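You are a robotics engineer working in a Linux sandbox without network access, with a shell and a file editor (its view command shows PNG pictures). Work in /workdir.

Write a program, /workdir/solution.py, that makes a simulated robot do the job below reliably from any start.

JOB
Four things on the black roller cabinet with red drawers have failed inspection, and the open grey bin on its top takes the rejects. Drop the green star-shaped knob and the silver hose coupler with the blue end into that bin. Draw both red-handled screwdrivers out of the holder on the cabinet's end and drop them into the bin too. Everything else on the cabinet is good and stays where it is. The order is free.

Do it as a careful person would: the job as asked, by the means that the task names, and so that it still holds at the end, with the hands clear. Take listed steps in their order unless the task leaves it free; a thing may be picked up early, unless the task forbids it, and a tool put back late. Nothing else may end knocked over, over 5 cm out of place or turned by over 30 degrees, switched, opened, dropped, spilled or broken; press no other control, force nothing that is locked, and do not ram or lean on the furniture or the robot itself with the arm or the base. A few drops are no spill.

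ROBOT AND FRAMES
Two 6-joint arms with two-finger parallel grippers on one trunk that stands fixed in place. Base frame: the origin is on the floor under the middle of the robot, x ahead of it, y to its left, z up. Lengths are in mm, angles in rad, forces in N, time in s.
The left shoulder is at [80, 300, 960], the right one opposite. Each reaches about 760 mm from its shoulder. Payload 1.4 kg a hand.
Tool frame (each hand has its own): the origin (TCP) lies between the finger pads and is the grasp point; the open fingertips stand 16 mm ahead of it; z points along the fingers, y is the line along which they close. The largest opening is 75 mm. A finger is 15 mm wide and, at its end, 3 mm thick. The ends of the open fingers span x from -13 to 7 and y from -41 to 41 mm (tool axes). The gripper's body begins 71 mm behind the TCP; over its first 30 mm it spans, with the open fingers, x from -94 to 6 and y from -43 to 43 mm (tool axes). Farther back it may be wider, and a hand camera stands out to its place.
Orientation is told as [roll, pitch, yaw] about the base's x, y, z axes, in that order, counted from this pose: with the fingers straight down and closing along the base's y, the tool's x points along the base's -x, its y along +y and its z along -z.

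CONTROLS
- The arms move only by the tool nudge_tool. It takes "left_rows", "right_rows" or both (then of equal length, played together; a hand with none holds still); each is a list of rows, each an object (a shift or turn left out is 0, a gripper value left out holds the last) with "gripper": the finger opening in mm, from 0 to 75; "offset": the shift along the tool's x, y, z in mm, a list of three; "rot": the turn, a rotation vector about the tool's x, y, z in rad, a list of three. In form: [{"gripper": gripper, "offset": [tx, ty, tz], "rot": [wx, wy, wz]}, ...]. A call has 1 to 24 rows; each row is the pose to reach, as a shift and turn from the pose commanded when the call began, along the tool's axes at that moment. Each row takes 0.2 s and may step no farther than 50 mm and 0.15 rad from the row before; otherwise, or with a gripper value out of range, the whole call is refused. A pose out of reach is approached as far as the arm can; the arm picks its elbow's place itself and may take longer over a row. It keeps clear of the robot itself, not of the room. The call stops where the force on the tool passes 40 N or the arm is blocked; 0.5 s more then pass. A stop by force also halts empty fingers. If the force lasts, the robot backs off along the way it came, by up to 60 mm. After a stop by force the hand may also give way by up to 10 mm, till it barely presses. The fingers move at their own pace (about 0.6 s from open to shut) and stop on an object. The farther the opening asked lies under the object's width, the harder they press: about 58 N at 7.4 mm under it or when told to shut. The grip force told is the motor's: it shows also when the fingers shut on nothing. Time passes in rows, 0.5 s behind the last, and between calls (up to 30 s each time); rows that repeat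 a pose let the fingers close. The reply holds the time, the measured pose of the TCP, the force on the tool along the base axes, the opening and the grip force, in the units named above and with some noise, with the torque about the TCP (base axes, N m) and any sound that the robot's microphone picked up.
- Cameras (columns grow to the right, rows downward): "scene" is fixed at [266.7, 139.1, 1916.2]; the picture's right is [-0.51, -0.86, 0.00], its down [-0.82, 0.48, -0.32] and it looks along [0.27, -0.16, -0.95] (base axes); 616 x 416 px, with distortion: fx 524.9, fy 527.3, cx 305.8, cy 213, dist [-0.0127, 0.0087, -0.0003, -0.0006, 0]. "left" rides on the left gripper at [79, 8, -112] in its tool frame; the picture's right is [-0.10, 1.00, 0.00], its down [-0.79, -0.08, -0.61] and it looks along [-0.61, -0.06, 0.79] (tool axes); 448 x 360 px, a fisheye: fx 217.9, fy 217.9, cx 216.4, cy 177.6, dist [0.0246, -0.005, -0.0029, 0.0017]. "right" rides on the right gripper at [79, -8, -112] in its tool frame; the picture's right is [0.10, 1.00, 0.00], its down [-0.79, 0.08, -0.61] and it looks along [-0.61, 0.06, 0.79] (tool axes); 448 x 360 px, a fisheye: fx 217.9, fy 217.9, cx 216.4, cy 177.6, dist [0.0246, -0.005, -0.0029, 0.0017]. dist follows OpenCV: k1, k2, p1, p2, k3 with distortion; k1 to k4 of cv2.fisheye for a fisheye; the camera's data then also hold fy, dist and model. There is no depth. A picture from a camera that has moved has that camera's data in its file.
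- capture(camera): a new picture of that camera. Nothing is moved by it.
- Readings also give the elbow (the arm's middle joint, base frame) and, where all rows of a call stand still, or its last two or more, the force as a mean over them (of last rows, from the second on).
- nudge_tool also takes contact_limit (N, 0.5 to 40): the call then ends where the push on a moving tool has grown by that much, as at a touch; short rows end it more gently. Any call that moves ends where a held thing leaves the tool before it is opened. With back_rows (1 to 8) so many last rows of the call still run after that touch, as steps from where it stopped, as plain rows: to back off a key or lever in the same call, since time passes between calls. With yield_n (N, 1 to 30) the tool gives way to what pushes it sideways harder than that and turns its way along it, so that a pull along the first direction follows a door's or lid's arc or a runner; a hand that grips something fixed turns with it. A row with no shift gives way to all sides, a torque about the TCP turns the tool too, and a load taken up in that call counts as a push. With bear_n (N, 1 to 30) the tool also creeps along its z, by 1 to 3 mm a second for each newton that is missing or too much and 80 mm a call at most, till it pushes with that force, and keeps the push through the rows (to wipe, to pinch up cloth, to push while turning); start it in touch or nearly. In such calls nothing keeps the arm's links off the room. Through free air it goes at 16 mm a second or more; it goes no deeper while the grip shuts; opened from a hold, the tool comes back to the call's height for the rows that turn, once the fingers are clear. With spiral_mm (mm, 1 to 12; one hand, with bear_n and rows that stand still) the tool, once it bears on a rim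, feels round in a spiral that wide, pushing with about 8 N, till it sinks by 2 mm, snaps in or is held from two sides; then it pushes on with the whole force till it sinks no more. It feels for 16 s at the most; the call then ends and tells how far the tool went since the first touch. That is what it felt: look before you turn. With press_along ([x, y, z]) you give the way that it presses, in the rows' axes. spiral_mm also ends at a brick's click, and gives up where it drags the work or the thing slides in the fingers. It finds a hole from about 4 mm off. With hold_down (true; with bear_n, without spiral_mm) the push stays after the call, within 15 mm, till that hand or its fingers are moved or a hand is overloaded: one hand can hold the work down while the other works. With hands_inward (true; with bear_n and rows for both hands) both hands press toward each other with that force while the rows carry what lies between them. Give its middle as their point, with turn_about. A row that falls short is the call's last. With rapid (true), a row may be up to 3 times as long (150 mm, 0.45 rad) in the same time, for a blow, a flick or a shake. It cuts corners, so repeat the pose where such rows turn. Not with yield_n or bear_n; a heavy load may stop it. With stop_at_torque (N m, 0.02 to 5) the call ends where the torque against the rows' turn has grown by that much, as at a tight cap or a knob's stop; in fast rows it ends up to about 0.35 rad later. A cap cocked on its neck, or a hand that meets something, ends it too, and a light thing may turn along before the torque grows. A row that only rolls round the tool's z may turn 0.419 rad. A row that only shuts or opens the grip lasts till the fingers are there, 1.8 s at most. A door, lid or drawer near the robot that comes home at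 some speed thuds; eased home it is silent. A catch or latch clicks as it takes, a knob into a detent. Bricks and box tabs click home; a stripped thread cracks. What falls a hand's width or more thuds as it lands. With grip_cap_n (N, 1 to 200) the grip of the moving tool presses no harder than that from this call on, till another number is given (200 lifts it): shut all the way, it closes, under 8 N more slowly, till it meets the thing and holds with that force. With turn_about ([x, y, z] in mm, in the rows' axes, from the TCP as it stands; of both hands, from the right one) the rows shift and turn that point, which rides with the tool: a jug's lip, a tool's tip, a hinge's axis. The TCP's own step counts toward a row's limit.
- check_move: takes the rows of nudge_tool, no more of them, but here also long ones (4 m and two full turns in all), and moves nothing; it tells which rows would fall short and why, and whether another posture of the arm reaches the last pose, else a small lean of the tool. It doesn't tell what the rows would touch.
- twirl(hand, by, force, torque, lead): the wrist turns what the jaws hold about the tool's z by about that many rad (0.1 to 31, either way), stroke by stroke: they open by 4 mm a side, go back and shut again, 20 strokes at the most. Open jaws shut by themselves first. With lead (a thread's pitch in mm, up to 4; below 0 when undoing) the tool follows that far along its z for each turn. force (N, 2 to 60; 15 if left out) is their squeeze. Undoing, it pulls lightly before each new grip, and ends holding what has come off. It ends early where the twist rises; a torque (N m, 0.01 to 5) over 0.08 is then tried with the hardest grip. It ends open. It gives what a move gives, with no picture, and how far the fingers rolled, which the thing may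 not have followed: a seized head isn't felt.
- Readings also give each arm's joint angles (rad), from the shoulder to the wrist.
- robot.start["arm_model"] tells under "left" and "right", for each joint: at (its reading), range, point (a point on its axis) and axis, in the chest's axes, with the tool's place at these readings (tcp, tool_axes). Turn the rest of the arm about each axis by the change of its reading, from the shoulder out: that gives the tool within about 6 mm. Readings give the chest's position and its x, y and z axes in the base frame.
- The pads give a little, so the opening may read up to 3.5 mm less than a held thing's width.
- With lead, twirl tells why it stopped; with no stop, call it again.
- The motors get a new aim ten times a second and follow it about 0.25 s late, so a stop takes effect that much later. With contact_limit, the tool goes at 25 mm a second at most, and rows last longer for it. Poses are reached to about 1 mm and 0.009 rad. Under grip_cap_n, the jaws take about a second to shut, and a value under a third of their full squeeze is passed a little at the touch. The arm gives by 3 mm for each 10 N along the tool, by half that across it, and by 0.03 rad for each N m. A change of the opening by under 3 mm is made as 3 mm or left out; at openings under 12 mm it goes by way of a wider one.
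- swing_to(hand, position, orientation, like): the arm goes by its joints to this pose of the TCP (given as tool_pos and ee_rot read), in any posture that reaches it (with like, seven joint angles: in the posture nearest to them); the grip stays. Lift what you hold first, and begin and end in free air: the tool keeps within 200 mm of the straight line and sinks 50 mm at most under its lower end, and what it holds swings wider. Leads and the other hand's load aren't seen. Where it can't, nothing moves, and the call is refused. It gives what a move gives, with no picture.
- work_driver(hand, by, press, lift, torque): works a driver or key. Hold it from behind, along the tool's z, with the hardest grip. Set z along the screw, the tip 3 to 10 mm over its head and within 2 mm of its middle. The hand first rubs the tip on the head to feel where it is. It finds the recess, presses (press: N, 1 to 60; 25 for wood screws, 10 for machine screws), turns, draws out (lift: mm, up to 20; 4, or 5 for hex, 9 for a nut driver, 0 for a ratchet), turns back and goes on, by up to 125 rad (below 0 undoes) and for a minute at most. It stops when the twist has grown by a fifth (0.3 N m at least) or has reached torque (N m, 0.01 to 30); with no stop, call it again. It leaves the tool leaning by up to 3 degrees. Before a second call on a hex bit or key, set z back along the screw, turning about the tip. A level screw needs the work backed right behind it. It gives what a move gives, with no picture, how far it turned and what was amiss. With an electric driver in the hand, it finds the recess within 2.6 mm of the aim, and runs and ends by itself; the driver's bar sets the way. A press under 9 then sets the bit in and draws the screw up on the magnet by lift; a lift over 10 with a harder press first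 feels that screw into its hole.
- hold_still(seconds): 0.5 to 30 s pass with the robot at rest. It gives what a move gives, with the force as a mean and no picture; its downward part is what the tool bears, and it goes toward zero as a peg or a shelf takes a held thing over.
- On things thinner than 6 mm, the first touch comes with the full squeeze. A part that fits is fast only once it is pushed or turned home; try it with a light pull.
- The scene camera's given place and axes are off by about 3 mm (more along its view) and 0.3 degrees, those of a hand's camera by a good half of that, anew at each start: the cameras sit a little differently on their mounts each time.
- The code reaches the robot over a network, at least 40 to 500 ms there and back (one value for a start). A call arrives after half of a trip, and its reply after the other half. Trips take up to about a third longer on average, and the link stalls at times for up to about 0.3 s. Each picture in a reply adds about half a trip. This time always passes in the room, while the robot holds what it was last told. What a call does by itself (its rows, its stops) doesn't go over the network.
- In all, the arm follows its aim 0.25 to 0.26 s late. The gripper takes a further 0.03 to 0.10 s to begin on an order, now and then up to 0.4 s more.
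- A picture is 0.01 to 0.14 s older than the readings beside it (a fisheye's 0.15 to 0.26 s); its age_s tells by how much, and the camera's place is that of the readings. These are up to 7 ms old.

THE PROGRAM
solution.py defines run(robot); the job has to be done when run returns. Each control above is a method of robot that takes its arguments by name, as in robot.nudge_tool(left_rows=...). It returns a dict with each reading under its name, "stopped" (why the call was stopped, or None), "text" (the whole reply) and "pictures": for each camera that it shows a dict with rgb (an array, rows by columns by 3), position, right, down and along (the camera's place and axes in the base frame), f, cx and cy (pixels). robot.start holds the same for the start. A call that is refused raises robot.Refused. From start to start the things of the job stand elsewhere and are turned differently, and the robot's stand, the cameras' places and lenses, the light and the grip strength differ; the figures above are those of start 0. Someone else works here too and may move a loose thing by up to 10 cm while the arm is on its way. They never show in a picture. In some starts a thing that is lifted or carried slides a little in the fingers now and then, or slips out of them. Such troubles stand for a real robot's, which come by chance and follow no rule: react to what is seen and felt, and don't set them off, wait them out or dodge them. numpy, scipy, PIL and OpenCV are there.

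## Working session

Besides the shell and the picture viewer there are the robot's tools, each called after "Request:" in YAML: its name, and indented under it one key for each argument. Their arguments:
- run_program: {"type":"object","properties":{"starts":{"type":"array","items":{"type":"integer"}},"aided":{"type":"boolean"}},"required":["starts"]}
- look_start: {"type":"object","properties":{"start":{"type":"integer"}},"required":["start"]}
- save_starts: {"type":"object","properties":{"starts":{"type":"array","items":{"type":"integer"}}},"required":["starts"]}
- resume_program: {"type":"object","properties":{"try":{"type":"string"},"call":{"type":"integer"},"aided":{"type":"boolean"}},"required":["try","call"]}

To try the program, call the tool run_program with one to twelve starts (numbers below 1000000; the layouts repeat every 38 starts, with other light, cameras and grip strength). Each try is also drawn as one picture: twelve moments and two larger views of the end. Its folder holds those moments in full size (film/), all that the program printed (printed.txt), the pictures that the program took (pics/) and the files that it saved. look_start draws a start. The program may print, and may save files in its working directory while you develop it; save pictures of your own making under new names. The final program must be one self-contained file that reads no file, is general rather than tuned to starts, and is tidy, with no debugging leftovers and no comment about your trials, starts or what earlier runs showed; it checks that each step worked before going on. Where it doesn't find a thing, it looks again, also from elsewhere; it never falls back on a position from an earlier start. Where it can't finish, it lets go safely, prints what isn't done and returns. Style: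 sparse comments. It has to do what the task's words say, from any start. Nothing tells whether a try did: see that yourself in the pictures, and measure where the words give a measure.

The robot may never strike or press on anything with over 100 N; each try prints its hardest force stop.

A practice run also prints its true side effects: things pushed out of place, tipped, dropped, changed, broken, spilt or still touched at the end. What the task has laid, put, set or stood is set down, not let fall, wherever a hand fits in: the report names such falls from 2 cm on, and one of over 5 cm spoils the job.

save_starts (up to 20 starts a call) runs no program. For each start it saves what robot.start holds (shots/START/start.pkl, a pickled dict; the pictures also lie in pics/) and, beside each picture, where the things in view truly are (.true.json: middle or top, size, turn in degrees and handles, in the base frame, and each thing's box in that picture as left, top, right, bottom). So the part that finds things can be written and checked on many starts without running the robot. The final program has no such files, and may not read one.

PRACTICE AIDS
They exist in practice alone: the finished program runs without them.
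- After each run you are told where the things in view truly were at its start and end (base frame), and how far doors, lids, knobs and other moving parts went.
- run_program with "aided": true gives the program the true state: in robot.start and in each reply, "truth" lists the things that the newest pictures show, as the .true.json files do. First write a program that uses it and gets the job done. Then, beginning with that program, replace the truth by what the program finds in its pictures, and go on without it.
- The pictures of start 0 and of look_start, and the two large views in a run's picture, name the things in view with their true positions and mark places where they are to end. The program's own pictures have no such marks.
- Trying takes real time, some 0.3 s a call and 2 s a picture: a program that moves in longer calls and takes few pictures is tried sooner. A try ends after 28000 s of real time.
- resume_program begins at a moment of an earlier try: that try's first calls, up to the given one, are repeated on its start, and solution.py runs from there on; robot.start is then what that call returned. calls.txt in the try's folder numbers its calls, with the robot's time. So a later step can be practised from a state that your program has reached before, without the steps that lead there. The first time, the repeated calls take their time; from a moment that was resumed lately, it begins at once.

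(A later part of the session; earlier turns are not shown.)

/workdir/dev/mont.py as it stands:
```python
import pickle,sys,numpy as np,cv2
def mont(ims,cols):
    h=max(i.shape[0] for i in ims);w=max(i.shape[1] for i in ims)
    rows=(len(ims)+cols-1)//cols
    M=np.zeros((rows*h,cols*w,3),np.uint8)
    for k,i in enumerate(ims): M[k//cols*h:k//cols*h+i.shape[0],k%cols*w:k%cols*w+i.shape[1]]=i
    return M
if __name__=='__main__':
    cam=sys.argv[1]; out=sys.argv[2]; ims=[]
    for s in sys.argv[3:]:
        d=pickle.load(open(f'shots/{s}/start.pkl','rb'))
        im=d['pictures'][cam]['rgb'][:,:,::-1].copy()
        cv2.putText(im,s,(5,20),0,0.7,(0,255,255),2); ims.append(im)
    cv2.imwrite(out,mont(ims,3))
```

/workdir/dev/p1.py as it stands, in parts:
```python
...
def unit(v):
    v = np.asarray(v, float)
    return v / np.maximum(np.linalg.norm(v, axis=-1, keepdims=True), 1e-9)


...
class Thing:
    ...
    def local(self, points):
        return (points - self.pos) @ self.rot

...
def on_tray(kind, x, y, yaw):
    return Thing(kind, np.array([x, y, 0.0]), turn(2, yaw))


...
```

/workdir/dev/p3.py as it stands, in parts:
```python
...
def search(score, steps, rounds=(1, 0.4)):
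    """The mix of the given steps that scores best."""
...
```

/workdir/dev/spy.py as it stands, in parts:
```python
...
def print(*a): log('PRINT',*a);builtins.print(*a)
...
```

Request:
run_program:
  starts: [380,419,458,497,536,575,614,653,692,731,770,809]

```text
start 380: the program ran to its end; ended at 265 s after 123 calls; force stops 0; side effects: none; picture: runs/016_start380/film.png
truly, at the start (base frame, mm): quick coupler middle [461.0, 11.0, 932.0], turned -16.0 degrees; order bin middle [641.0, -50.0, 950.0], turned -43.0 degrees; star knob middle [535.0, 72.0, 910.0], turned -99.0 degrees; screwdriver middle [565.0, 210.0, 910.0], turned 153.0 degrees; screwdriver middle [590.0, 235.0, 910.0], turned 153.0 degrees; impact socket middle [516.0, -71.0, 813.0], turned 45.0 degrees; impact socket middle [481.0, -35.0, 813.0], turned 45.0 degrees; top cabinet drawer middle [709.0, -203.0, 810.0], slid to 0.0 (shut 0.0, open 360.0); bearing flange middle [742.0, -269.0, 930.0], turned 45.0 degrees; fifth cabinet drawer middle [710.0, -202.0, 730.0], slid to 0.0 (shut 0.0, open 360.0); fourth cabinet drawer middle [710.0, -202.0, 650.0], slid to 0.0 (shut 0.0, open 360.0); shop rag middle [793.0, -191.0, 912.0], its own corners [[877.0, -219.0, 901.0], [821.0, -136.0, 901.0], [710.0, -220.0, 936.0], [799.0, -143.0, 906.0]], 44% lying open; push rod middle [825.0, -331.0, 904.0], turned 60.0 degrees
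truly, at the end (base frame, mm): quick coupler middle [580.0, -73.0, 921.0], turned 49.0 degrees; order bin middle [637.0, -49.0, 950.0], turned -43.0 degrees; star knob middle [618.0, -122.0, 921.0], turned -143.0 degrees; screwdriver middle [583.0, -22.0, 935.0], turned -135.0 degrees; screwdriver middle [665.0, -73.0, 916.0], turned -116.0 degrees
truly, parts that move: top cabinet drawer slides from 0 (shut) to 360 (open) mm: 0 at the start, 0 to 0 on the way, 0 at the end; fifth cabinet drawer slides from 0 (shut) to 360 (open) mm: 0 at the start, 0 to 0 on the way, 0 at the end; fourth cabinet drawer slides from 0 (shut) to 360 (open) mm: 0 at the start, 0 to 0 on the way, 0 at the end; wrench socket turns from 0 (shut) to 360 (open) degrees: -0 at the start, -0 to -0 on the way, -0 at the end; wrench trigger slides from 0 (shut) to 6 (open) mm: -0 at the start, -0 to -0 on the way, -0 at the end; wrench direction slider slides from 0 (shut) to 16 (open) mm: 0 at the start, 0 to 0 on the way, 0 at the end
In the bin: 2 screwdriver.
In the bin: 1 coupler.
In the bin: 1 knob.

start 419: the program ran to its end; ended at 205 s after 91 calls; force stops 0; side effects: none; picture: runs/016_start419/film.png
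truly, at the start (base frame, mm): quick coupler middle [397.0, -62.0, 932.0], turned 125.0 degrees; order bin middle [551.0, -5.0, 950.0], turned -45.0 degrees; star knob middle [420.0, 101.0, 910.0], turned -40.0 degrees; screwdriver middle [459.0, 245.0, 910.0], turned 153.0 degrees; screwdriver middle [484.0, 270.0, 910.0], turned 153.0 degrees; impact socket middle [410.0, -35.0, 813.0], turned 45.0 degrees; impact socket middle [375.0, 0.0, 813.0], turned 45.0 degrees; top cabinet drawer middle [603.0, -168.0, 810.0], slid to 0.0 (shut 0.0, open 360.0); bearing flange middle [636.0, -233.0, 930.0], turned 45.0 degrees; fifth cabinet drawer middle [604.0, -167.0, 730.0], slid to 0.0 (shut 0.0, open 360.0); fourth cabinet drawer middle [604.0, -167.0, 650.0], slid to 0.0 (shut 0.0, open 360.0); shop rag middle [687.0, -156.0, 912.0], its own corners [[771.0, -184.0, 901.0], [715.0, -100.0, 901.0], [604.0, -185.0, 936.0], [693.0, -108.0, 906.0]], 44% lying open; push rod middle [719.0, -296.0, 904.0], turned 60.0 degrees
truly, at the end (base frame, mm): quick coupler middle [594.0, 11.0, 921.0], turned 142.0 degrees; order bin middle [553.0, -5.0, 950.0], turned -45.0 degrees; star knob middle [553.0, 54.0, 914.0], turned 84.0 degrees; screwdriver middle [594.0, -46.0, 916.0], turned -132.0 degrees; screwdriver middle [539.0, 10.0, 916.0], turned 32.0 degrees; bearing flange middle [636.0, -233.0, 930.0], turned 45.0 degrees
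truly, parts that move: top cabinet drawer slides from 0 (shut) to 360 (open) mm: 0 at the start, 0 to 0 on the way, 0 at the end; fifth cabinet drawer slides from 0 (shut) to 360 (open) mm: 0 at the start, 0 to 0 on the way, 0 at the end; fourth cabinet drawer slides from 0 (shut) to 360 (open) mm: 0 at the start, 0 to 0 on the way, 0 at the end; wrench socket turns from 0 (shut) to 360 (open) degrees: -0 at the start, -0 to -0 on the way, -0 at the end; wrench trigger slides from 0 (shut) to 6 (open) mm: -0 at the start, -0 to -0 on the way, -0 at the end; wrench direction slider slides from 0 (shut) to 16 (open) mm: 0 at the start, 0 to 0 on the way, 0 at the end
In the bin: 2 screwdriver.
In the bin: 1 coupler.
In the bin: 1 knob.

start 458: the program ran to its end; ended at 210 s after 92 calls; force stops 0; side effects: none; picture: runs/016_start458/film.png
truly, at the start (base frame, mm): quick coupler middle [443.0, -53.0, 932.0], turned -30.0 degrees; order bin middle [612.0, -28.0, 950.0], turned 50.0 degrees; star knob middle [389.0, -8.0, 910.0], turned 37.0 degrees; screwdriver middle [459.0, 175.0, 910.0], turned 153.0 degrees; screwdriver middle [484.0, 199.0, 910.0], turned 153.0 degrees; top cabinet drawer middle [603.0, -238.0, 810.0], slid to 0.0 (shut 0.0, open 360.0); bearing flange middle [636.0, -304.0, 930.0], turned 45.0 degrees; fifth cabinet drawer middle [604.0, -238.0, 730.0], slid to 0.0 (shut 0.0, open 360.0); fourth cabinet drawer middle [604.0, -238.0, 650.0], slid to 0.0 (shut 0.0, open 360.0); shop rag middle [687.0, -226.0, 912.0], its own corners [[771.0, -254.0, 901.0], [715.0, -171.0, 901.0], [604.0, -256.0, 936.0], [693.0, -179.0, 906.0]], 44% lying open; push rod middle [719.0, -366.0, 904.0], turned 60.0 degrees;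 third cabinet drawer middle [596.0, -245.0, 546.0], slid to 0.0 (shut 0.0, open 360.0)
truly, at the end (base frame, mm): quick coupler middle [606.0, 6.0, 936.0], turned -18.0 degrees; order bin middle [613.0, -27.0, 950.0], turned 50.0 degrees; star knob middle [611.0, -81.0, 928.0], turned -119.0 degrees; screwdriver middle [653.0, 8.0, 934.0], turned -43.0 degrees; screwdriver middle [589.0, -55.0, 916.0], turned -46.0 degrees; bearing flange middle [636.0, -304.0, 930.0], turned 45.0 degrees
truly, parts that move: top cabinet drawer slides from 0 (shut) to 360 (open) mm: 0 at the start, 0 to 0 on the way, 0 at the end; fifth cabinet drawer slides from 0 (shut) to 360 (open) mm: 0 at the start, 0 to 0 on the way, 0 at the end; fourth cabinet drawer slides from 0 (shut) to 360 (open) mm: 0 at the start, 0 to 0 on the way, 0 at the end; third cabinet drawer slides from 0 (shut) to 360 (open) mm: 0 at the start, 0 to 0 on the way, 0 at the end; wrench socket turns from 0 (shut) to 360 (open) degrees: -0 at the start, -0 to -0 on the way, -0 at the end; wrench trigger slides from 0 (shut) to 6 (open) mm: -0 at the start, -0 to -0 on the way, -0 at the end; wrench direction slider slides from 0 (shut) to 16 (open) mm: 0 at the start, 0 to 0 on the way, 0 at the end
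In the bin: 2 screwdriver.
In the bin: 1 coupler.
In the bin: 1 knob.

start 497: the program ran to its end; ended at 202 s after 93 calls; force stops 0; side effects: none; picture: runs/016_start497/film.png
truly, at the start (base frame, mm): quick coupler middle [436.0, 57.0, 932.0], turned 119.0 degrees; order bin middle [607.0, 25.0, 950.0], turned 131.0 degrees; star knob middle [504.0, 105.0, 910.0], turned 148.0 degrees; screwdriver middle [494.0, 281.0, 910.0], turned 153.0 degrees; screwdriver middle [519.0, 305.0, 910.0], turned 153.0 degrees; impact socket middle [516.0, -71.0, 813.0], turned 45.0 degrees; impact socket middle [481.0, -35.0, 813.0], turned 45.0 degrees; impact socket middle [410.0, 35.0, 813.0], turned 45.0 degrees; bearing flange middle [672.0, -198.0, 930.0], turned 45.0 degrees; top cabinet drawer middle [639.0, -132.0, 810.0], slid to 0.0 (shut 0.0, open 360.0); impact socket middle [445.0, 0.0, 813.0], turned 45.0 degrees; fifth cabinet drawer middle [639.0, -132.0, 730.0], slid to 0.0 (shut 0.0, open 360.0); push rod middle [754.0, -260.0, 904.0], turned 60.0 degrees; shop rag middle [722.0, -120.0, 912.0], its own corners [[806.0, -148.0, 901.0], [750.0, -65.0, 901.0], [639.0, -150.0, 936.0], [728.0, -72.0, 906.0]], 44% lying open; fourth cabinet drawer middle [639.0, -132.0, 650.0], slid to 0.0 (shut 0.0, open 360.0); wrench battery pack middle [783.0, -398.0, 969.0], turned 145.0 degrees
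truly, at the end (base frame, mm): quick coupler middle [573.0, 4.0, 934.0], turned 93.0 degrees; order bin middle [608.0, 25.0, 950.0], turned 131.0 degrees; star knob middle [670.0, 39.0, 914.0], turned 58.0 degrees; screwdriver middle [642.0, -15.0, 916.0], turned 33.0 degrees; screwdriver middle [577.0, 60.0, 916.0], turned 51.0 degrees
truly, parts that move: top cabinet drawer slides from 0 (shut) to 360 (open) mm: 0 at the start, 0 to 0 on the way, 0 at the end; fifth cabinet drawer slides from 0 (shut) to 360 (open) mm: 0 at the start, 0 to 0 on the way, 0 at the end; fourth cabinet drawer slides from 0 (shut) to 360 (open) mm: 0 at the start, 0 to 0 on the way, 0 at the end; wrench socket turns from 0 (shut) to 360 (open) degrees: -0 at the start, -0 to -0 on the way, -0 at the end; wrench trigger slides from 0 (shut) to 6 (open) mm: -0 at the start, -0 to -0 on the way, -0 at the end; wrench direction slider slides from 0 (shut) to 16 (open) mm: 0 at the start, 0 to 0 on the way, 0 at the end
In the bin: 2 screwdriver.
In the bin: 1 coupler.
In the bin: 1 knob.

start 536: the program ran to its end; ended at 206 s after 91 calls; force stops 0; side effects: none; picture: runs/016_start536/film.png
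truly, at the start (base frame, mm): quick coupler middle [438.0, -232.0, 932.0], turned -84.0 degrees; order bin middle [546.0, 4.0, 950.0], turned -80.0 degrees; star knob middle [392.0, -163.0, 910.0], turned 102.0 degrees; screwdriver middle [301.0, -2.0, 910.0], turned -162.0 degrees; screwdriver middle [301.0, 33.0, 910.0], turned -162.0 degrees; top cabinet drawer middle [695.0, -192.0, 810.0], slid to 0.0 (shut 0.0, open 360.0); fifth cabinet drawer middle [695.0, -191.0, 730.0], slid to 0.0 (shut 0.0, open 360.0); bearing flange middle [765.0, -215.0, 930.0], turned 90.0 degrees
truly, at the end (base frame, mm): quick coupler middle [456.0, -13.0, 921.0], turned 96.0 degrees; order bin middle [546.0, 5.0, 950.0], turned -80.0 degrees; star knob middle [560.0, 13.0, 940.0], turned 145.0 degrees; screwdriver middle [554.0, 20.0, 921.0], turned -16.0 degrees; screwdriver middle [550.0, -3.0, 916.0], turned 37.0 degrees
truly, parts that move: top cabinet drawer slides from 0 (shut) to 360 (open) mm: 0 at the start, 0 to 0 on the way, 0 at the end; fifth cabinet drawer slides from 0 (shut) to 360 (open) mm: 0 at the start, 0 to 0 on the way, 0 at the end; wrench socket turns from 0 (shut) to 360 (open) degrees: -0 at the start, -0 to -0 on the way, -0 at the end; fourth cabinet drawer slides from 0 (shut) to 360 (open) mm: 0 at the start, 0 to 0 on the way, 0 at the end; wrench trigger slides from 0 (shut) to 6 (open) mm: -0 at the start, -0 to -0 on the way, -0 at the end; wrench direction slider slides from 0 (shut) to 16 (open) mm: 0 at the start, 0 to 0 on the way, 0 at the end
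In the bin: 2 screwdriver.
In the bin: 1 coupler.
In the bin: 1 knob.

start 575: the program ran to its end; ended at 262 s after 115 calls; force stops 0; side effects: none; picture: runs/016_start575/film.png
truly, at the start (base frame, mm): quick coupler middle [455.0, -130.0, 932.0], turned 74.0 degrees; order bin middle [615.0, -24.0, 950.0], turned -83.0 degrees; star knob middle [380.0, -9.0, 910.0], turned 50.0 degrees; screwdriver middle [494.0, 210.0, 910.0], turned 153.0 degrees; screwdriver middle [519.0, 235.0, 910.0], turned 153.0 degrees; impact socket middle [410.0, -35.0, 813.0], turned 45.0 degrees; top cabinet drawer middle [639.0, -203.0, 810.0], slid to 0.0 (shut 0.0, open 360.0); bearing flange middle [672.0, -269.0, 930.0], turned 45.0 degrees; fifth cabinet drawer middle [639.0, -202.0, 730.0], slid to 0.0 (shut 0.0, open 360.0); fourth cabinet drawer middle [639.0, -202.0, 650.0], slid to 0.0 (shut 0.0, open 360.0); shop rag middle [722.0, -191.0, 912.0], its own corners [[806.0, -219.0, 901.0], [750.0, -136.0, 901.0], [639.0, -220.0, 936.0], [728.0, -143.0, 906.0]], 44% lying open
truly, at the end (base frame, mm): quick coupler middle [530.0, 3.0, 921.0], turned 16.0 degrees; order bin middle [615.0, -24.0, 950.0], turned -83.0 degrees; star knob middle [568.0, 31.0, 929.0], turned 7.0 degrees; screwdriver middle [605.0, -11.0, 916.0], turned 36.0 degrees; screwdriver middle [628.0, -34.0, 916.0], turned 34.0 degrees
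truly, parts that move: top cabinet drawer slides from 0 (shut) to 360 (open) mm: 0 at the start, 0 to 0 on the way, 0 at the end; fifth cabinet drawer slides from 0 (shut) to 360 (open) mm: 0 at the start, 0 to 0 on the way, 0 at the end; fourth cabinet drawer slides from 0 (shut) to 360 (open) mm: 0 at the start, 0 to 0 on the way, 0 at the end; wrench socket turns from 0 (shut) to 360 (open) degrees: -0 at the start, -0 to -0 on the way, -0 at the end; wrench trigger slides from 0 (shut) to 6 (open) mm: -0 at the start, -0 to -0 on the way, -0 at the end; wrench direction slider slides from 0 (shut) to 16 (open) mm: 0 at the start, 0 to 0 on the way, 0 at the end; third cabinet drawer slides from 0 (shut) to 360 (open) mm: 0 at the start, 0 to 0 on the way, 0 at the end
The coupler is not where it was.
In the bin: 2 screwdriver.
In the bin: 1 coupler.
In the bin: 1 knob.

start 614: the program ran to its end; ended at 247 s after 105 calls; force stops 0; side effects: none; picture: runs/016_start614/film.png
truly, at the start (base frame, mm): quick coupler middle [394.0, -87.0, 932.0], turned -152.0 degrees; order bin middle [618.0, 58.0, 950.0], turned 152.0 degrees; star knob middle [464.0, 133.0, 910.0], turned -24.0 degrees; screwdriver middle [459.0, 245.0, 910.0], turned 153.0 degrees; screwdriver middle [484.0, 270.0, 910.0], turned 153.0 degrees; impact socket middle [445.0, -71.0, 813.0], turned 45.0 degrees; impact socket middle [410.0, -35.0, 813.0], turned 45.0 degrees; impact socket middle [375.0, 0.0, 813.0], turned 45.0 degrees; top cabinet drawer middle [603.0, -168.0, 810.0], slid to 0.0 (shut 0.0, open 360.0); bearing flange middle [636.0, -233.0, 930.0], turned 45.0 degrees; fifth cabinet drawer middle [604.0, -167.0, 730.0], slid to 0.0 (shut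 0.0, open 360.0); fourth cabinet drawer middle [604.0, -167.0, 650.0], slid to 0.0 (shut 0.0, open 360.0); shop rag middle [687.0, -156.0, 912.0], its own corners [[771.0, -184.0, 901.0], [715.0, -100.0, 901.0], [604.0, -185.0, 936.0], [693.0, -108.0, 906.0]], 44% lying open; push rod middle [719.0, -296.0, 904.0], turned 60.0 degrees
truly, at the end (base frame, mm): quick coupler middle [547.0, 27.0, 921.0], turned -25.0 degrees; order bin middle [619.0, 55.0, 950.0], turned 152.0 degrees; star knob middle [596.0, 22.0, 914.0], turned -42.0 degrees; screwdriver middle [664.0, 31.0, 916.0], turned 57.0 degrees; screwdriver middle [631.0, 55.0, 929.0], turned -86.0 degrees
truly, parts that move: top cabinet drawer slides from 0 (shut) to 360 (open) mm: 0 at the start, 0 to 0 on the way, 0 at the end; fifth cabinet drawer slides from 0 (shut) to 360 (open) mm: 0 at the start, 0 to 0 on the way, 0 at the end; fourth cabinet drawer slides from 0 (shut) to 360 (open) mm: 0 at the start, 0 to 0 on the way, 0 at the end; wrench socket turns from 0 (shut) to 360 (open) degrees: -0 at the start, -0 to -0 on the way, -0 at the end; wrench trigger slides from 0 (shut) to 6 (open) mm: -0 at the start, -0 to -0 on the way, -0 at the end; wrench direction slider slides from 0 (shut) to 16 (open) mm: 0 at the start, 0 to 0 on the way, 0 at the end; third cabinet drawer slides from 0 (shut) to 360 (open) mm: 0 at the start, 0 to 0 on the way, 0 at the end
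The coupler is not where it was.
In the bin: 2 screwdriver.
In the bin: 1 coupler.
In the bin: 1 knob.

start 653: the program ran to its end; ended at 220 s after 89 calls; force stops 0; side effects: none; picture: runs/016_start653/film.png
truly, at the start (base frame, mm): quick coupler middle [330.0, -50.0, 932.0], turned -119.0 degrees; order bin middle [544.0, -11.0, 950.0], turned -56.0 degrees; star knob middle [362.0, 33.0, 910.0], turned -3.0 degrees; screwdriver middle [424.0, 210.0, 910.0], turned 153.0 degrees; screwdriver middle [448.0, 235.0, 910.0], turned 153.0 degrees; top cabinet drawer middle [568.0, -203.0, 810.0], slid to 0.0 (shut 0.0, open 360.0); bearing flange middle [601.0, -269.0, 930.0], turned 45.0 degrees; fifth cabinet drawer middle [568.0, -202.0, 730.0], slid to 0.0 (shut 0.0, open 360.0); shop rag middle [652.0, -191.0, 912.0], its own corners [[736.0, -219.0, 901.0], [679.0, -136.0, 901.0], [569.0, -220.0, 936.0], [657.0, -143.0, 906.0]], 44% lying open; fourth cabinet drawer middle [568.0, -202.0, 650.0], slid to 0.0 (shut 0.0, open 360.0); push rod middle [684.0, -331.0, 904.0], turned 60.0 degrees; third cabinet drawer middle [561.0, -210.0, 546.0], slid to 0.0 (shut 0.0, open 360.0); wrench battery pack middle [712.0, -469.0, 969.0], turned 145.0 degrees; wrench socket middle [742.0, -231.0, 973.0], turned to -0.0 degrees (shut 0.0, open 360.0)
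truly, at the end (base frame, mm): quick coupler middle [554.0, -21.0, 921.0], turned 124.0 degrees; order bin middle [545.0, -12.0, 950.0], turned -56.0 degrees; star knob middle [608.0, 43.0, 914.0], turned -94.0 degrees; screwdriver middle [576.0, -56.0, 916.0], turned 35.0 degrees; screwdriver middle [524.0, 14.0, 916.0], turned 52.0 degrees; bearing flange middle [601.0, -269.0, 930.0], turned 45.0 degrees; wrench battery pack middle [712.0, -469.0, 969.0], turned 145.0 degrees
truly, parts that move: top cabinet drawer slides from 0 (shut) to 360 (open) mm: 0 at the start, 0 to 0 on the way, 0 at the end; fifth cabinet drawer slides from 0 (shut) to 360 (open) mm: 0 at the start, 0 to 0 on the way, 0 at the end; fourth cabinet drawer slides from 0 (shut) to 360 (open) mm: 0 at the start, 0 to 0 on the way, 0 at the end; third cabinet drawer slides from 0 (shut) to 360 (open) mm: 0 at the start, 0 to 0 on the way, 0 at the end; wrench socket turns from 0 (shut) to 360 (open) degrees: -0 at the start, -0 to -0 on the way, -0 at the end; wrench trigger slides from 0 (shut) to 6 (open) mm: -0 at the start, -0 to -0 on the way, -0 at the end
In the bin: 2 screwdriver.
In the bin: 1 coupler.
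In the bin: 1 knob.

start 692: the program ran to its end; ended at 296 s after 117 calls; force stops 0; side effects: none; picture: runs/016_start692/film.png
truly, at the start (base frame, mm): quick coupler middle [375.0, 4.0, 932.0], turned 59.0 degrees; order bin middle [637.0, -52.0, 950.0], turned 134.0 degrees; star knob middle [582.0, 119.0, 910.0], turned 12.0 degrees; screwdriver middle [530.0, 245.0, 910.0], turned 153.0 degrees; screwdriver middle [554.0, 270.0, 910.0], turned 153.0 degrees; impact socket middle [516.0, -71.0, 813.0], turned 45.0 degrees; impact socket middle [481.0, -35.0, 813.0], turned 45.0 degrees; impact socket middle [445.0, 0.0, 813.0], turned 45.0 degrees; top cabinet drawer middle [674.0, -168.0, 810.0], slid to 0.0 (shut 0.0, open 360.0); bearing flange middle [707.0, -233.0, 930.0], turned 45.0 degrees; fifth cabinet drawer middle [674.0, -167.0, 730.0], slid to 0.0 (shut 0.0, open 360.0); fourth cabinet drawer middle [674.0, -167.0, 650.0], slid to 0.0 (shut 0.0, open 360.0); shop rag middle [758.0, -156.0, 912.0], its own corners [[842.0, -184.0, 901.0], [785.0, -100.0, 901.0], [675.0, -185.0, 936.0], [763.0, -108.0, 906.0]], 44% lying open; push rod middle [790.0, -296.0, 904.0], turned 60.0 degrees
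truly, at the end (base frame, mm): quick coupler middle [619.0, -70.0, 921.0], turned -58.0 degrees; order bin middle [635.0, -49.0, 950.0], turned 134.0 degrees; star knob middle [620.0, -79.0, 947.0], turned 16.0 degrees; screwdriver middle [669.0, -86.0, 916.0], turned 35.0 degrees; screwdriver middle [634.0, -32.0, 916.0], turned 17.0 degrees
truly, parts that move: top cabinet drawer slides from 0 (shut) to 360 (open) mm: 0 at the start, 0 to 0 on the way, 0 at the end; fifth cabinet drawer slides from 0 (shut) to 360 (open) mm: 0 at the start, 0 to 0 on the way, 0 at the end; fourth cabinet drawer slides from 0 (shut) to 360 (open) mm: 0 at the start, 0 to 0 on the way, 0 at the end; wrench socket turns from 0 (shut) to 360 (open) degrees: -0 at the start, -0 to -0 on the way, -0 at the end; wrench trigger slides from 0 (shut) to 6 (open) mm: -0 at the start, -0 to -0 on the way, -0 at the end; wrench direction slider slides from 0 (shut) to 16 (open) mm: 0 at the start, 0 to 0 on the way, 0 at the end
The knob could not be gripped.
In the bin: 2 screwdriver.
In the bin: 1 coupler.
In the bin: 1 knob.

start 731: the program ran to its end; ended at 206 s after 88 calls; force stops 0; side effects: none; picture: runs/016_start731/film.png
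truly, at the start (base frame, mm): quick coupler middle [395.0, -63.0, 932.0], turned 22.0 degrees; order bin middle [612.0, -97.0, 950.0], turned 110.0 degrees; star knob middle [493.0, 31.0, 910.0], turned 28.0 degrees; screwdriver middle [530.0, 175.0, 910.0], turned 153.0 degrees; screwdriver middle [554.0, 199.0, 910.0], turned 153.0 degrees; top cabinet drawer middle [674.0, -238.0, 810.0], slid to 0.0 (shut 0.0, open 360.0); bearing flange middle [707.0, -304.0, 930.0], turned 45.0 degrees; fifth cabinet drawer middle [674.0, -238.0, 730.0], slid to 0.0 (shut 0.0, open 360.0); fourth cabinet drawer middle [674.0, -238.0, 650.0], slid to 0.0 (shut 0.0, open 360.0)
truly, at the end (base frame, mm): quick coupler middle [573.0, -111.0, 921.0], turned 94.0 degrees; order bin middle [611.0, -94.0, 950.0], turned 110.0 degrees; star knob middle [662.0, -102.0, 931.0], turned 31.0 degrees; screwdriver middle [628.0, -144.0, 916.0], turned 12.0 degrees; screwdriver middle [609.0, -70.0, 916.0], turned 0.0 degrees
truly, parts that move: top cabinet drawer slides from 0 (shut) to 360 (open) mm: 0 at the start, 0 to 0 on the way, 0 at the end; fifth cabinet drawer slides from 0 (shut) to 360 (open) mm: 0 at the start, 0 to 0 on the way, 0 at the end; fourth cabinet drawer slides from 0 (shut) to 360 (open) mm: 0 at the start, 0 to 0 on the way, 0 at the end; wrench socket turns from 0 (shut) to 360 (open) degrees: -0 at the start, -0 to -0 on the way, -0 at the end; wrench trigger slides from 0 (shut) to 6 (open) mm: -0 at the start, -0 to -0 on the way, -0 at the end
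In the bin: 2 screwdriver.
In the bin: 1 coupler.
In the bin: 1 knob.

start 770: the program ran to its end; ended at 233 s after 95 calls; force stops 0; side effects: none; picture: runs/016_start770/film.png
truly, at the start (base frame, mm): quick coupler middle [381.0, -105.0, 932.0], turned 30.0 degrees; order bin middle [549.0, -4.0, 950.0], turned -37.0 degrees; star knob middle [372.0, 24.0, 910.0], turned -148.0 degrees; screwdriver middle [424.0, 210.0, 910.0], turned 153.0 degrees; screwdriver middle [448.0, 235.0, 910.0], turned 153.0 degrees; top cabinet drawer middle [568.0, -203.0, 810.0], slid to 0.0 (shut 0.0, open 360.0); bearing flange middle [601.0, -269.0, 930.0], turned 45.0 degrees; fifth cabinet drawer middle [568.0, -202.0, 730.0], slid to 0.0 (shut 0.0, open 360.0); shop rag middle [652.0, -191.0, 912.0], its own corners [[736.0, -219.0, 901.0], [679.0, -136.0, 901.0], [569.0, -220.0, 936.0], [657.0, -143.0, 906.0]], 44% lying open; fourth cabinet drawer middle [568.0, -202.0, 650.0], slid to 0.0 (shut 0.0, open 360.0); push rod middle [684.0, -331.0, 904.0], turned 60.0 degrees; third cabinet drawer middle [561.0, -210.0, 546.0], slid to 0.0 (shut 0.0, open 360.0); wrench battery pack middle [712.0, -469.0, 969.0], turned 145.0 degrees
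truly, at the end (base frame, mm): quick coupler middle [510.0, -25.0, 921.0], turned -105.0 degrees; order bin middle [550.0, -3.0, 950.0], turned -37.0 degrees; star knob middle [614.0, 35.0, 928.0], turned -115.0 degrees; screwdriver middle [562.0, -11.0, 916.0], turned 79.0 degrees; screwdriver middle [561.0, 12.0, 939.0], turned 89.0 degrees; bearing flange middle [601.0, -269.0, 930.0], turned 45.0 degrees; wrench battery pack middle [712.0, -469.0, 969.0], turned 145.0 degrees
truly, parts that move: top cabinet drawer slides from 0 (shut) to 360 (open) mm: 0 at the start, 0 to 0 on the way, 0 at the end; fifth cabinet drawer slides from 0 (shut) to 360 (open) mm: 0 at the start, 0 to 0 on the way, 0 at the end; fourth cabinet drawer slides from 0 (shut) to 360 (open) mm: 0 at the start, 0 to 0 on the way, 0 at the end; third cabinet drawer slides from 0 (shut) to 360 (open) mm: 0 at the start, 0 to 0 on the way, 0 at the end; wrench socket turns from 0 (shut) to 360 (open) degrees: -0 at the start, -0 to -0 on the way, -0 at the end; wrench trigger slides from 0 (shut) to 6 (open) mm: -0 at the start, -0 to -0 on the way, -0 at the end; wrench direction slider slides from 0 (shut) to 16 (open) mm: 0 at the start, 0 to 0 on the way, 0 at the end
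In the bin: 2 screwdriver.
In the bin: 1 coupler.
In the bin: 1 knob.

start 809: the program ran to its end; ended at 214 s after 90 calls; force stops 0; side effects: none; picture: runs/016_start809/film.png
truly, at the start (base frame, mm): quick coupler middle [317.0, -40.0, 932.0], turned 21.0 degrees; order bin middle [511.0, -47.0, 950.0], turned -48.0 degrees; star knob middle [391.0, 73.0, 910.0], turned -120.0 degrees; screwdriver middle [424.0, 210.0, 910.0], turned 153.0 degrees; screwdriver middle [448.0, 235.0, 910.0], turned 153.0 degrees; top cabinet drawer middle [568.0, -203.0, 810.0], slid to 0.0 (shut 0.0, open 360.0); bearing flange middle [601.0, -269.0, 930.0], turned 45.0 degrees; fifth cabinet drawer middle [568.0, -202.0, 730.0], slid to 0.0 (shut 0.0, open 360.0); shop rag middle [652.0, -191.0, 912.0], its own corners [[736.0, -219.0, 901.0], [679.0, -136.0, 901.0], [569.0, -220.0, 936.0], [657.0, -143.0, 906.0]], 44% lying open; fourth cabinet drawer middle [568.0, -202.0, 650.0], slid to 0.0 (shut 0.0, open 360.0); push rod middle [684.0, -331.0, 904.0], turned 60.0 degrees; third cabinet drawer middle [561.0, -210.0, 546.0], slid to 0.0 (shut 0.0, open 360.0); wrench battery pack middle [712.0, -469.0, 969.0], turned 145.0 degrees; wrench socket middle [742.0, -231.0, 973.0], turned to -0.0 degrees (shut 0.0, open 360.0)
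truly, at the end (base frame, mm): quick coupler middle [535.0, 44.0, 921.0], turned 169.0 degrees; order bin middle [511.0, -48.0, 950.0], turned -49.0 degrees; star knob middle [530.0, 0.0, 928.0], turned -157.0 degrees; screwdriver middle [528.0, -69.0, 916.0], turned -132.0 degrees; screwdriver middle [519.0, -34.0, 932.0], turned 10.0 degrees; bearing flange middle [601.0, -269.0, 930.0], turned 45.0 degrees
truly, parts that move: top cabinet drawer slides from 0 (shut) to 360 (open) mm: 0 at the start, 0 to 0 on the way, 0 at the end; fifth cabinet drawer slides from 0 (shut) to 360 (open) mm: 0 at the start, 0 to 0 on the way, 0 at the end; fourth cabinet drawer slides from 0 (shut) to 360 (open) mm: 0 at the start, 0 to 0 on the way, 0 at the end; third cabinet drawer slides from 0 (shut) to 360 (open) mm: 0 at the start, 0 to 0 on the way, 0 at the end; wrench socket turns from 0 (shut) to 360 (open) degrees: -0 at the start, -0 to -0 on the way, -0 at the end; wrench trigger slides from 0 (shut) to 6 (open) mm: -0 at the start, -0 to -0 on the way, -0 at the end; wrench direction slider slides from 0 (shut) to 16 (open) mm: 0 at the start, 0 to 0 on the way, 0 at the end
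In the bin: 2 screwdriver.
In the bin: 1 coupler.
In the bin: 1 knob.
```

```bash
cd /workdir/runs && ls 016_start380 016_start380/film | head -30; ls 016_start380/pics | tail -4; cp ../solution.py ../dev/solution_v016.py
```

```text
016_start380:
calls.txt
film
film.png
pics
printed.txt
solution.py

016_start380/film:
00_0s.png
01_11s.png
02_36s.png
03_62s.png
04_73s.png
05_97s.png
06_118s.png
07_153s.png
08_172s.png
09_204s.png
10_243s.png
11_265s.png
142_scene.json
142_scene.png
149_scene.json
149_scene.png
```

```bash
cd /workdir/dev && cat > ends.py <<'E'
import sys,glob,cv2,numpy as np
from mont import mont
ims=[]
for d in sorted(glob.glob(f'../runs/{sys.argv[1]}_*')):
    f=sorted(glob.glob(d+'/pics/*_scene.png'))[-1];im=cv2.resize(cv2.imread(f),(493,333),interpolation=cv2.INTER_AREA)
    cv2.putText(im,d.split('_')[-1],(5,20),0,.6,(0,255,255),2);ims.append(im)
cv2.imwrite('../view/a.png',mont(ims,4))
E
python3 ends.py 016
cat > inbin.py <<'E'
import sys,numpy as np
for l in sys.stdin:
    s,*v=l.split();v=np.array(v,float);c=v[:2];a=np.radians(v[2]);P=v[3:].reshape(-1,3)
    L=(P[:,:2]-c)@np.array([[np.cos(a),-np.sin(a)],[np.sin(a),np.cos(a)]])
    print(s,'max|x| %.0f/72 max|y| %.0f/112 max z %.0f/1000'%(*np.abs(L).max(0),P[:,2].max()))
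E
python3 inbin.py <<'E'
380 637 -49 -43 580 -73 921 618 -122 921 583 -22 935 665 -73 916
419 553 -5 -45 594 11 921 553 54 914 594 -46 916 539 10 916
458 613 -27 50 606 6 936 611 -81 928 653 8 934 589 -55 916
497 608 25 131 573 4 934 670 39 914 642 -15 916 577 60 916
536 546 5 -80 456 -13 921 560 13 940 554 20 921 550 -3 916
575 615 -24 -83 530 3 921 568 31 929 605 -11 916 628 -34 916
614 619 55 152 547 27 921 596 22 914 664 31 916 631 55 929
653 545 -12 -56 554 -21 921 608 43 914 576 -56 916 524 14 916
692 635 -49 134 619 -70 921 620 -79 947 669 -86 916 634 -32 916
731 611 -94 110 573 -111 921 662 -102 931 628 -144 916 609 -70 916
770 550 -3 -37 510 -25 921 614 35 928 562 -11 916 561 12 939
809 511 -48 -49 535 44 921 530 0 928 528 -69 916 519 -34 932
E
```

```text
380 max|x| 58/72 max|y| 66/112 max z 935/1000
419 max|x| 58/72 max|y| 42/112 max z 921/1000
458 max|x| 53/72 max|y| 33/112 max z 936/1000
497 max|x| 52/72 max|y| 56/112 max z 934/1000
536 max|x| 13/72 max|y| 92/112 max z 940/1000
575 max|x| 60/72 max|y| 81/112 max z 929/1000
614 max|x| 51/72 max|y| 59/112 max z 929/1000
653 max|x| 54/72 max|y| 83/112 max z 921/1000
692 max|x| 50/72 max|y| 32/112 max z 947/1000
731 max|x| 53/72 max|y| 45/112 max z 931/1000
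770 max|x| 28/72 max|y| 69/112 max z 939/1000
809 max|x| 54/72 max|y| 78/112 max z 932/1000
```

View /workdir/view/a.png

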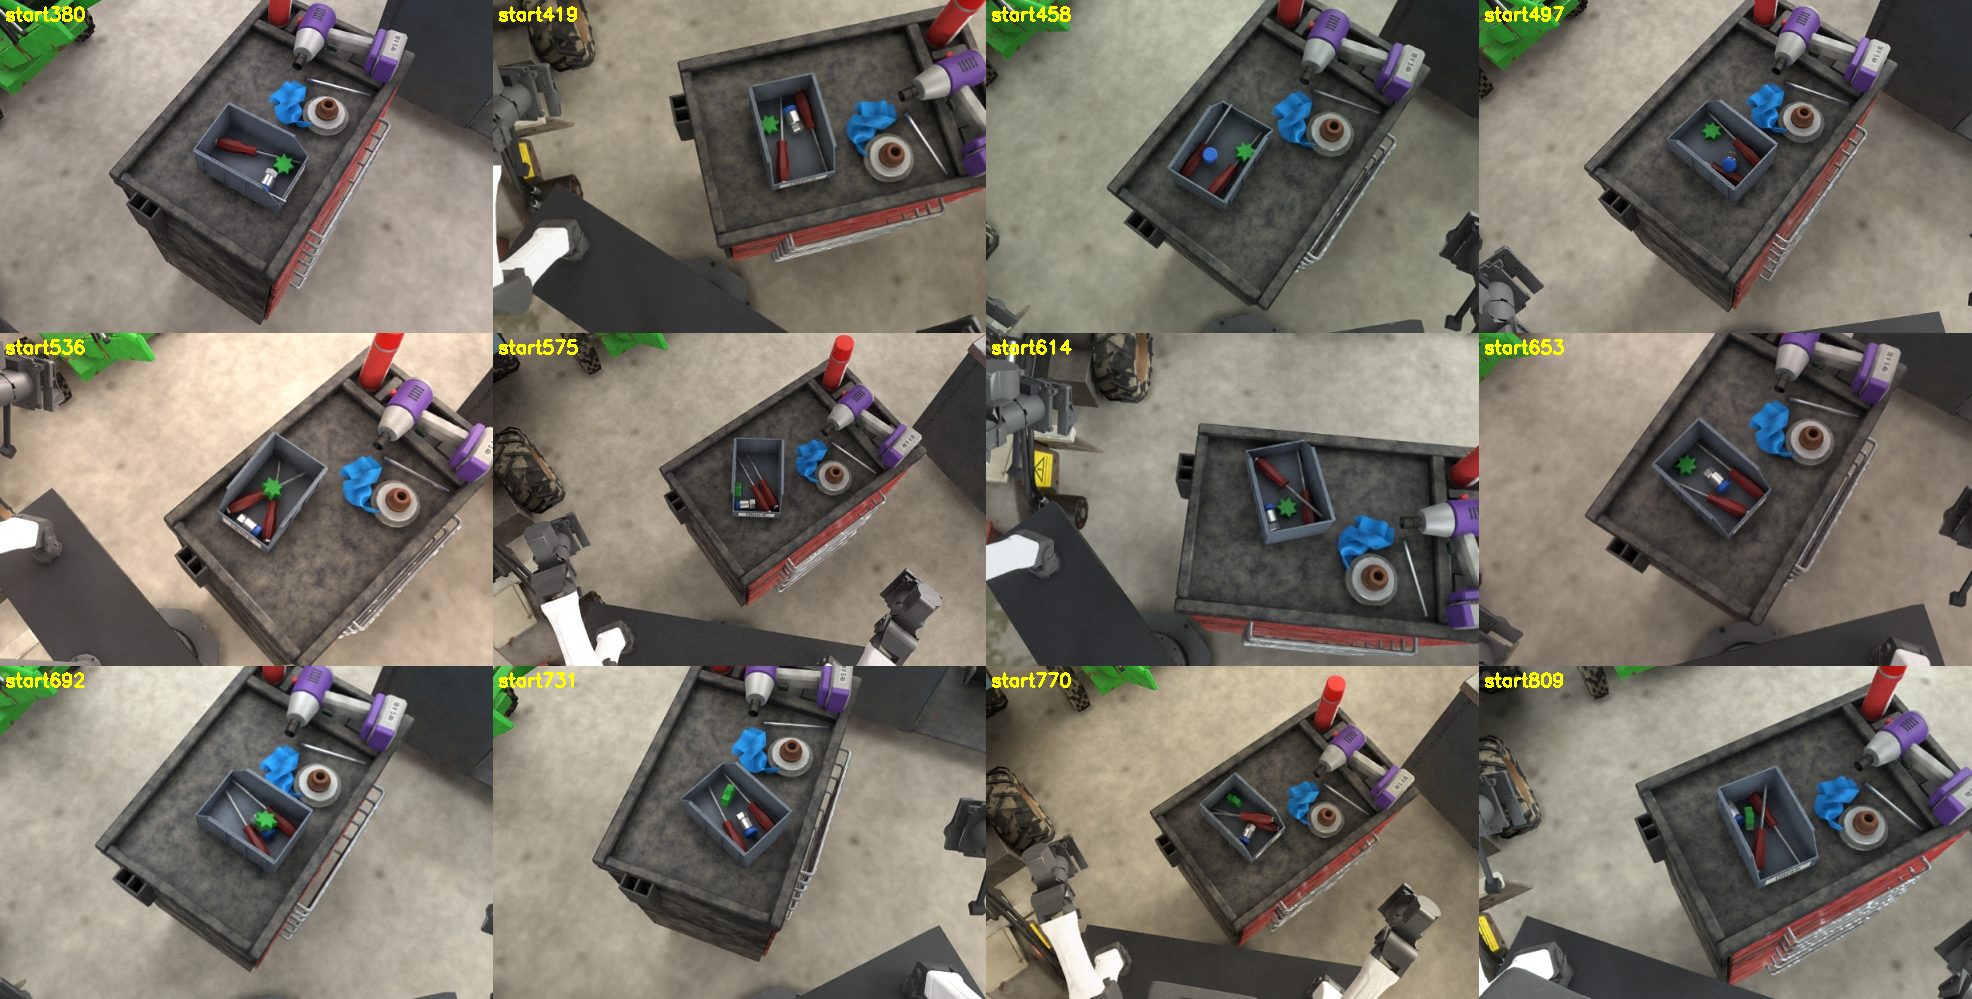

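```bash
cd /workdir/dev && python3 - <<'E'
import glob,cv2,numpy as np
d='../runs/016_start380'
fs=sorted(glob.glob(d+'/pics/*_scene.png'));print([f.split('/')[-1] for f in sorted(glob.glob(d+'/pics/*.png'))])
ims=[]
for f in fs[-8:]:
    im=cv2.resize(cv2.imread(f)[110:280,230:410],None,fx=2.2,fy=2.2,interpolation=cv2.INTER_CUBIC);cv2.putText(im,f.split('/')[-1],(5,20),0,.6,(0,255,255),2);ims.append(im)
from mont import mont
cv2.imwrite('../view/a.png',mont(ims,4))
E
```

```text
['000_left.png', '000_right.png', '000_scene.png', '006_scene.png', '007_scene.png', '008_scene.png', '010_left.png', '014_left.png', '018_left.png', '022_right.png', '025_right.png', '029_right.png', '034_scene.png', '036_left.png', '047_scene.png', '055_scene.png', '057_left.png', '060_left.png', '062_left.png', '064_left.png', '068_right.png', '071_right.png', '073_right.png', '075_right.png', '079_left.png', '088_scene.png', '095_scene.png', '097_left.png', '106_scene.png', '113_scene.png', '115_left.png', '117_left.png', '119_left.png', '122_left.png', '125_right.png', '127_right.png', '130_right.png', '133_left.png', '142_scene.png', '149_scene.png']
```

View /workdir/view/a.png

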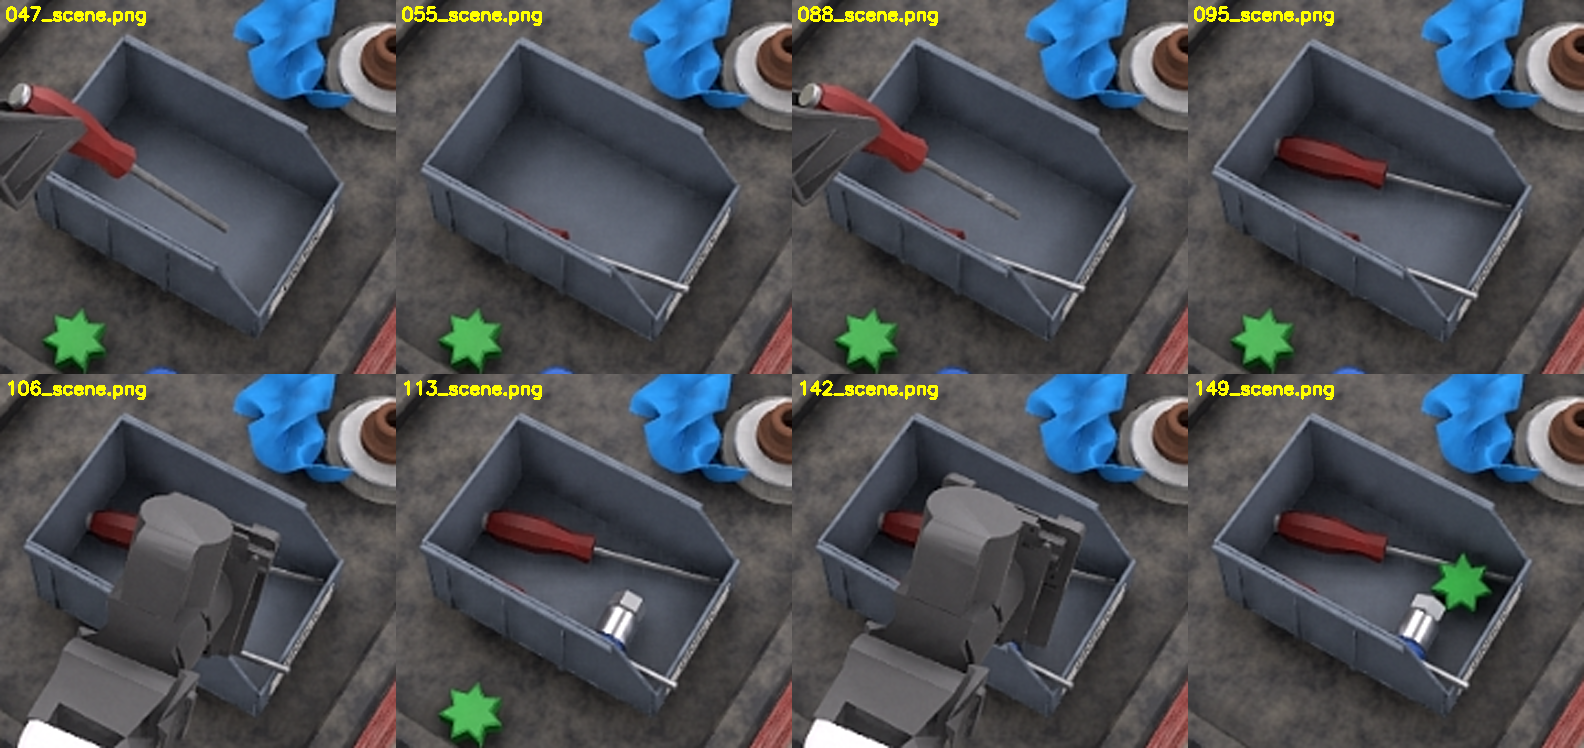

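```bash
cd /workdir/dev && cat > t_tip.py <<'E'
import pickle,glob,re,sys,numpy as np
exec(open('p1.py').read())
np.set_printoptions(precision=0,suppress=True,linewidth=200)
rows=[]
for d in sorted(sum((glob.glob(f'../runs/{p}_*') for p in sys.argv[1:]),[])):
    try: L=pickle.load(open(d+'/log.pkl','rb'))
    except Exception: continue
    T=open(d+'/trace.txt').read().split('\n');S={n:st for n,c,p,st in L if c=='scene'};prev=[]
    for i,l in enumerate(T):
        if not l.startswith('RELEASE True sc'): continue
        pos=np.array(re.search(r'sc\[(.*?)\]',l).group(1).split(),float);ax=unit(np.array(re.search(r'ax\[(.*?)\]',l).group(1).split(),float))
        n=next((int(re.search(r'#(\d+)',m).group(1)) for m in T[i:] if 'shot scene' in m),None)
        if n is None: continue
        tr=S[n]['truth'];tr=tr['things'] if isinstance(tr,dict) else tr
        b=[x for x in tr if x['name']=='order bin'][0];B=on_tray('bin',*b['centre'][:2],np.radians(b['yaw']))
        sd=[x for x in tr if x['name']=='screwdriver' and np.abs(B.local(np.array(x['centre']))[:2]).max()<115]
        if not sd: continue
        x=max(sd,key=lambda x:min([np.linalg.norm(np.array(x['centre'])-p) for p in prev]+[999]));first=not prev;prev=[np.array(x['centre']) for x in sd]
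        rows.append((d[8:],first,np.degrees(np.arcsin(ax[2])),B.local(pos-185*ax),B.local(np.array(x['centre'])),x))
if __name__=='__main__':
    print({k:v for k,v in rows[0][-1].items()});print(len(rows),'drops;',sum(r[1] for r in rows),'first; tip to front',sum(r[3][1]<0 for r in rows))
    for r in rows:
        if r[4][2]>924: print(r[0],'1st' if r[1] else '2nd',f'slope {r[2]:.0f} tip',r[3],'end',r[4],r[5]['foot_top_z'])
    for lo,hi in ((0,27),(27,39),(39,70)):
        for front in (True,False):
            R=[r for r in rows if lo<=r[2]<hi and (r[3][1]<0)==front];print(lo,hi,'front' if front else 'back',len(R),'raised',sum(r[4][2]>924 for r in R))
E
python3 t_tip.py 008 009 010 012 013 014 015
```

```text
{'name': 'screwdriver', 'centre': [657.0, -55.0, 916.0], 'size': [220.0, 31.0, 31.0], 'yaw': -106.0, 'tilt': 90, 'foot_top_z': [895.0, 938.0]}
111 drops; 57 first; tip to front 55
008_start21 2nd slope 23 tip [ 43. 100. 923.] end [ -9.  14. 941.] [906.0, 975.0]
009_start1 2nd slope 23 tip [-58.  98. 923.] end [ -3.  18. 932.] [892.0, 972.0]
009_start19 2nd slope 44 tip [ 46. -97. 917.] end [-42.  -7. 934.] [899.0, 970.0]
009_start3 2nd slope 38 tip [ 47. -89. 915.] end [-54. -23. 936.] [892.0, 979.0]
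010_start20 2nd slope 44 tip [-60. -87. 917.] end [ 32. -21. 935.] [899.0, 972.0]
010_start7 2nd slope 24 tip [-54.  95. 921.] end [  1.  17. 943.] [912.0, 974.0]
012_start25 2nd slope 23 tip [-51.  95. 923.] end [ -3.  18. 932.] [892.0, 973.0]
012_start26 2nd slope 24 tip [-65.  97. 921.] end [  0.  17. 940.] [907.0, 973.0]
013_start28 2nd slope 11 tip [  47. -102.  973.] end [ 10.  13. 935.] [898.0, 973.0]
014_start10 2nd slope 24 tip [-58.  99. 921.] end [  2.  15. 941.] [902.0, 981.0]
015_start12 1st slope 45 tip [ 51. -99. 928.] end [-29.  -7. 934.] [892.0, 975.0]
015_start37 2nd slope 37 tip [ 55. -92. 919.] end [  2. -21. 940.] [910.0, 971.0]
0 27 front 2 raised 1
0 27 back 53 raised 6
27 39 front 35 raised 2
27 39 back 3 raised 0
39 70 front 18 raised 3
39 70 back 0 raised 0
```

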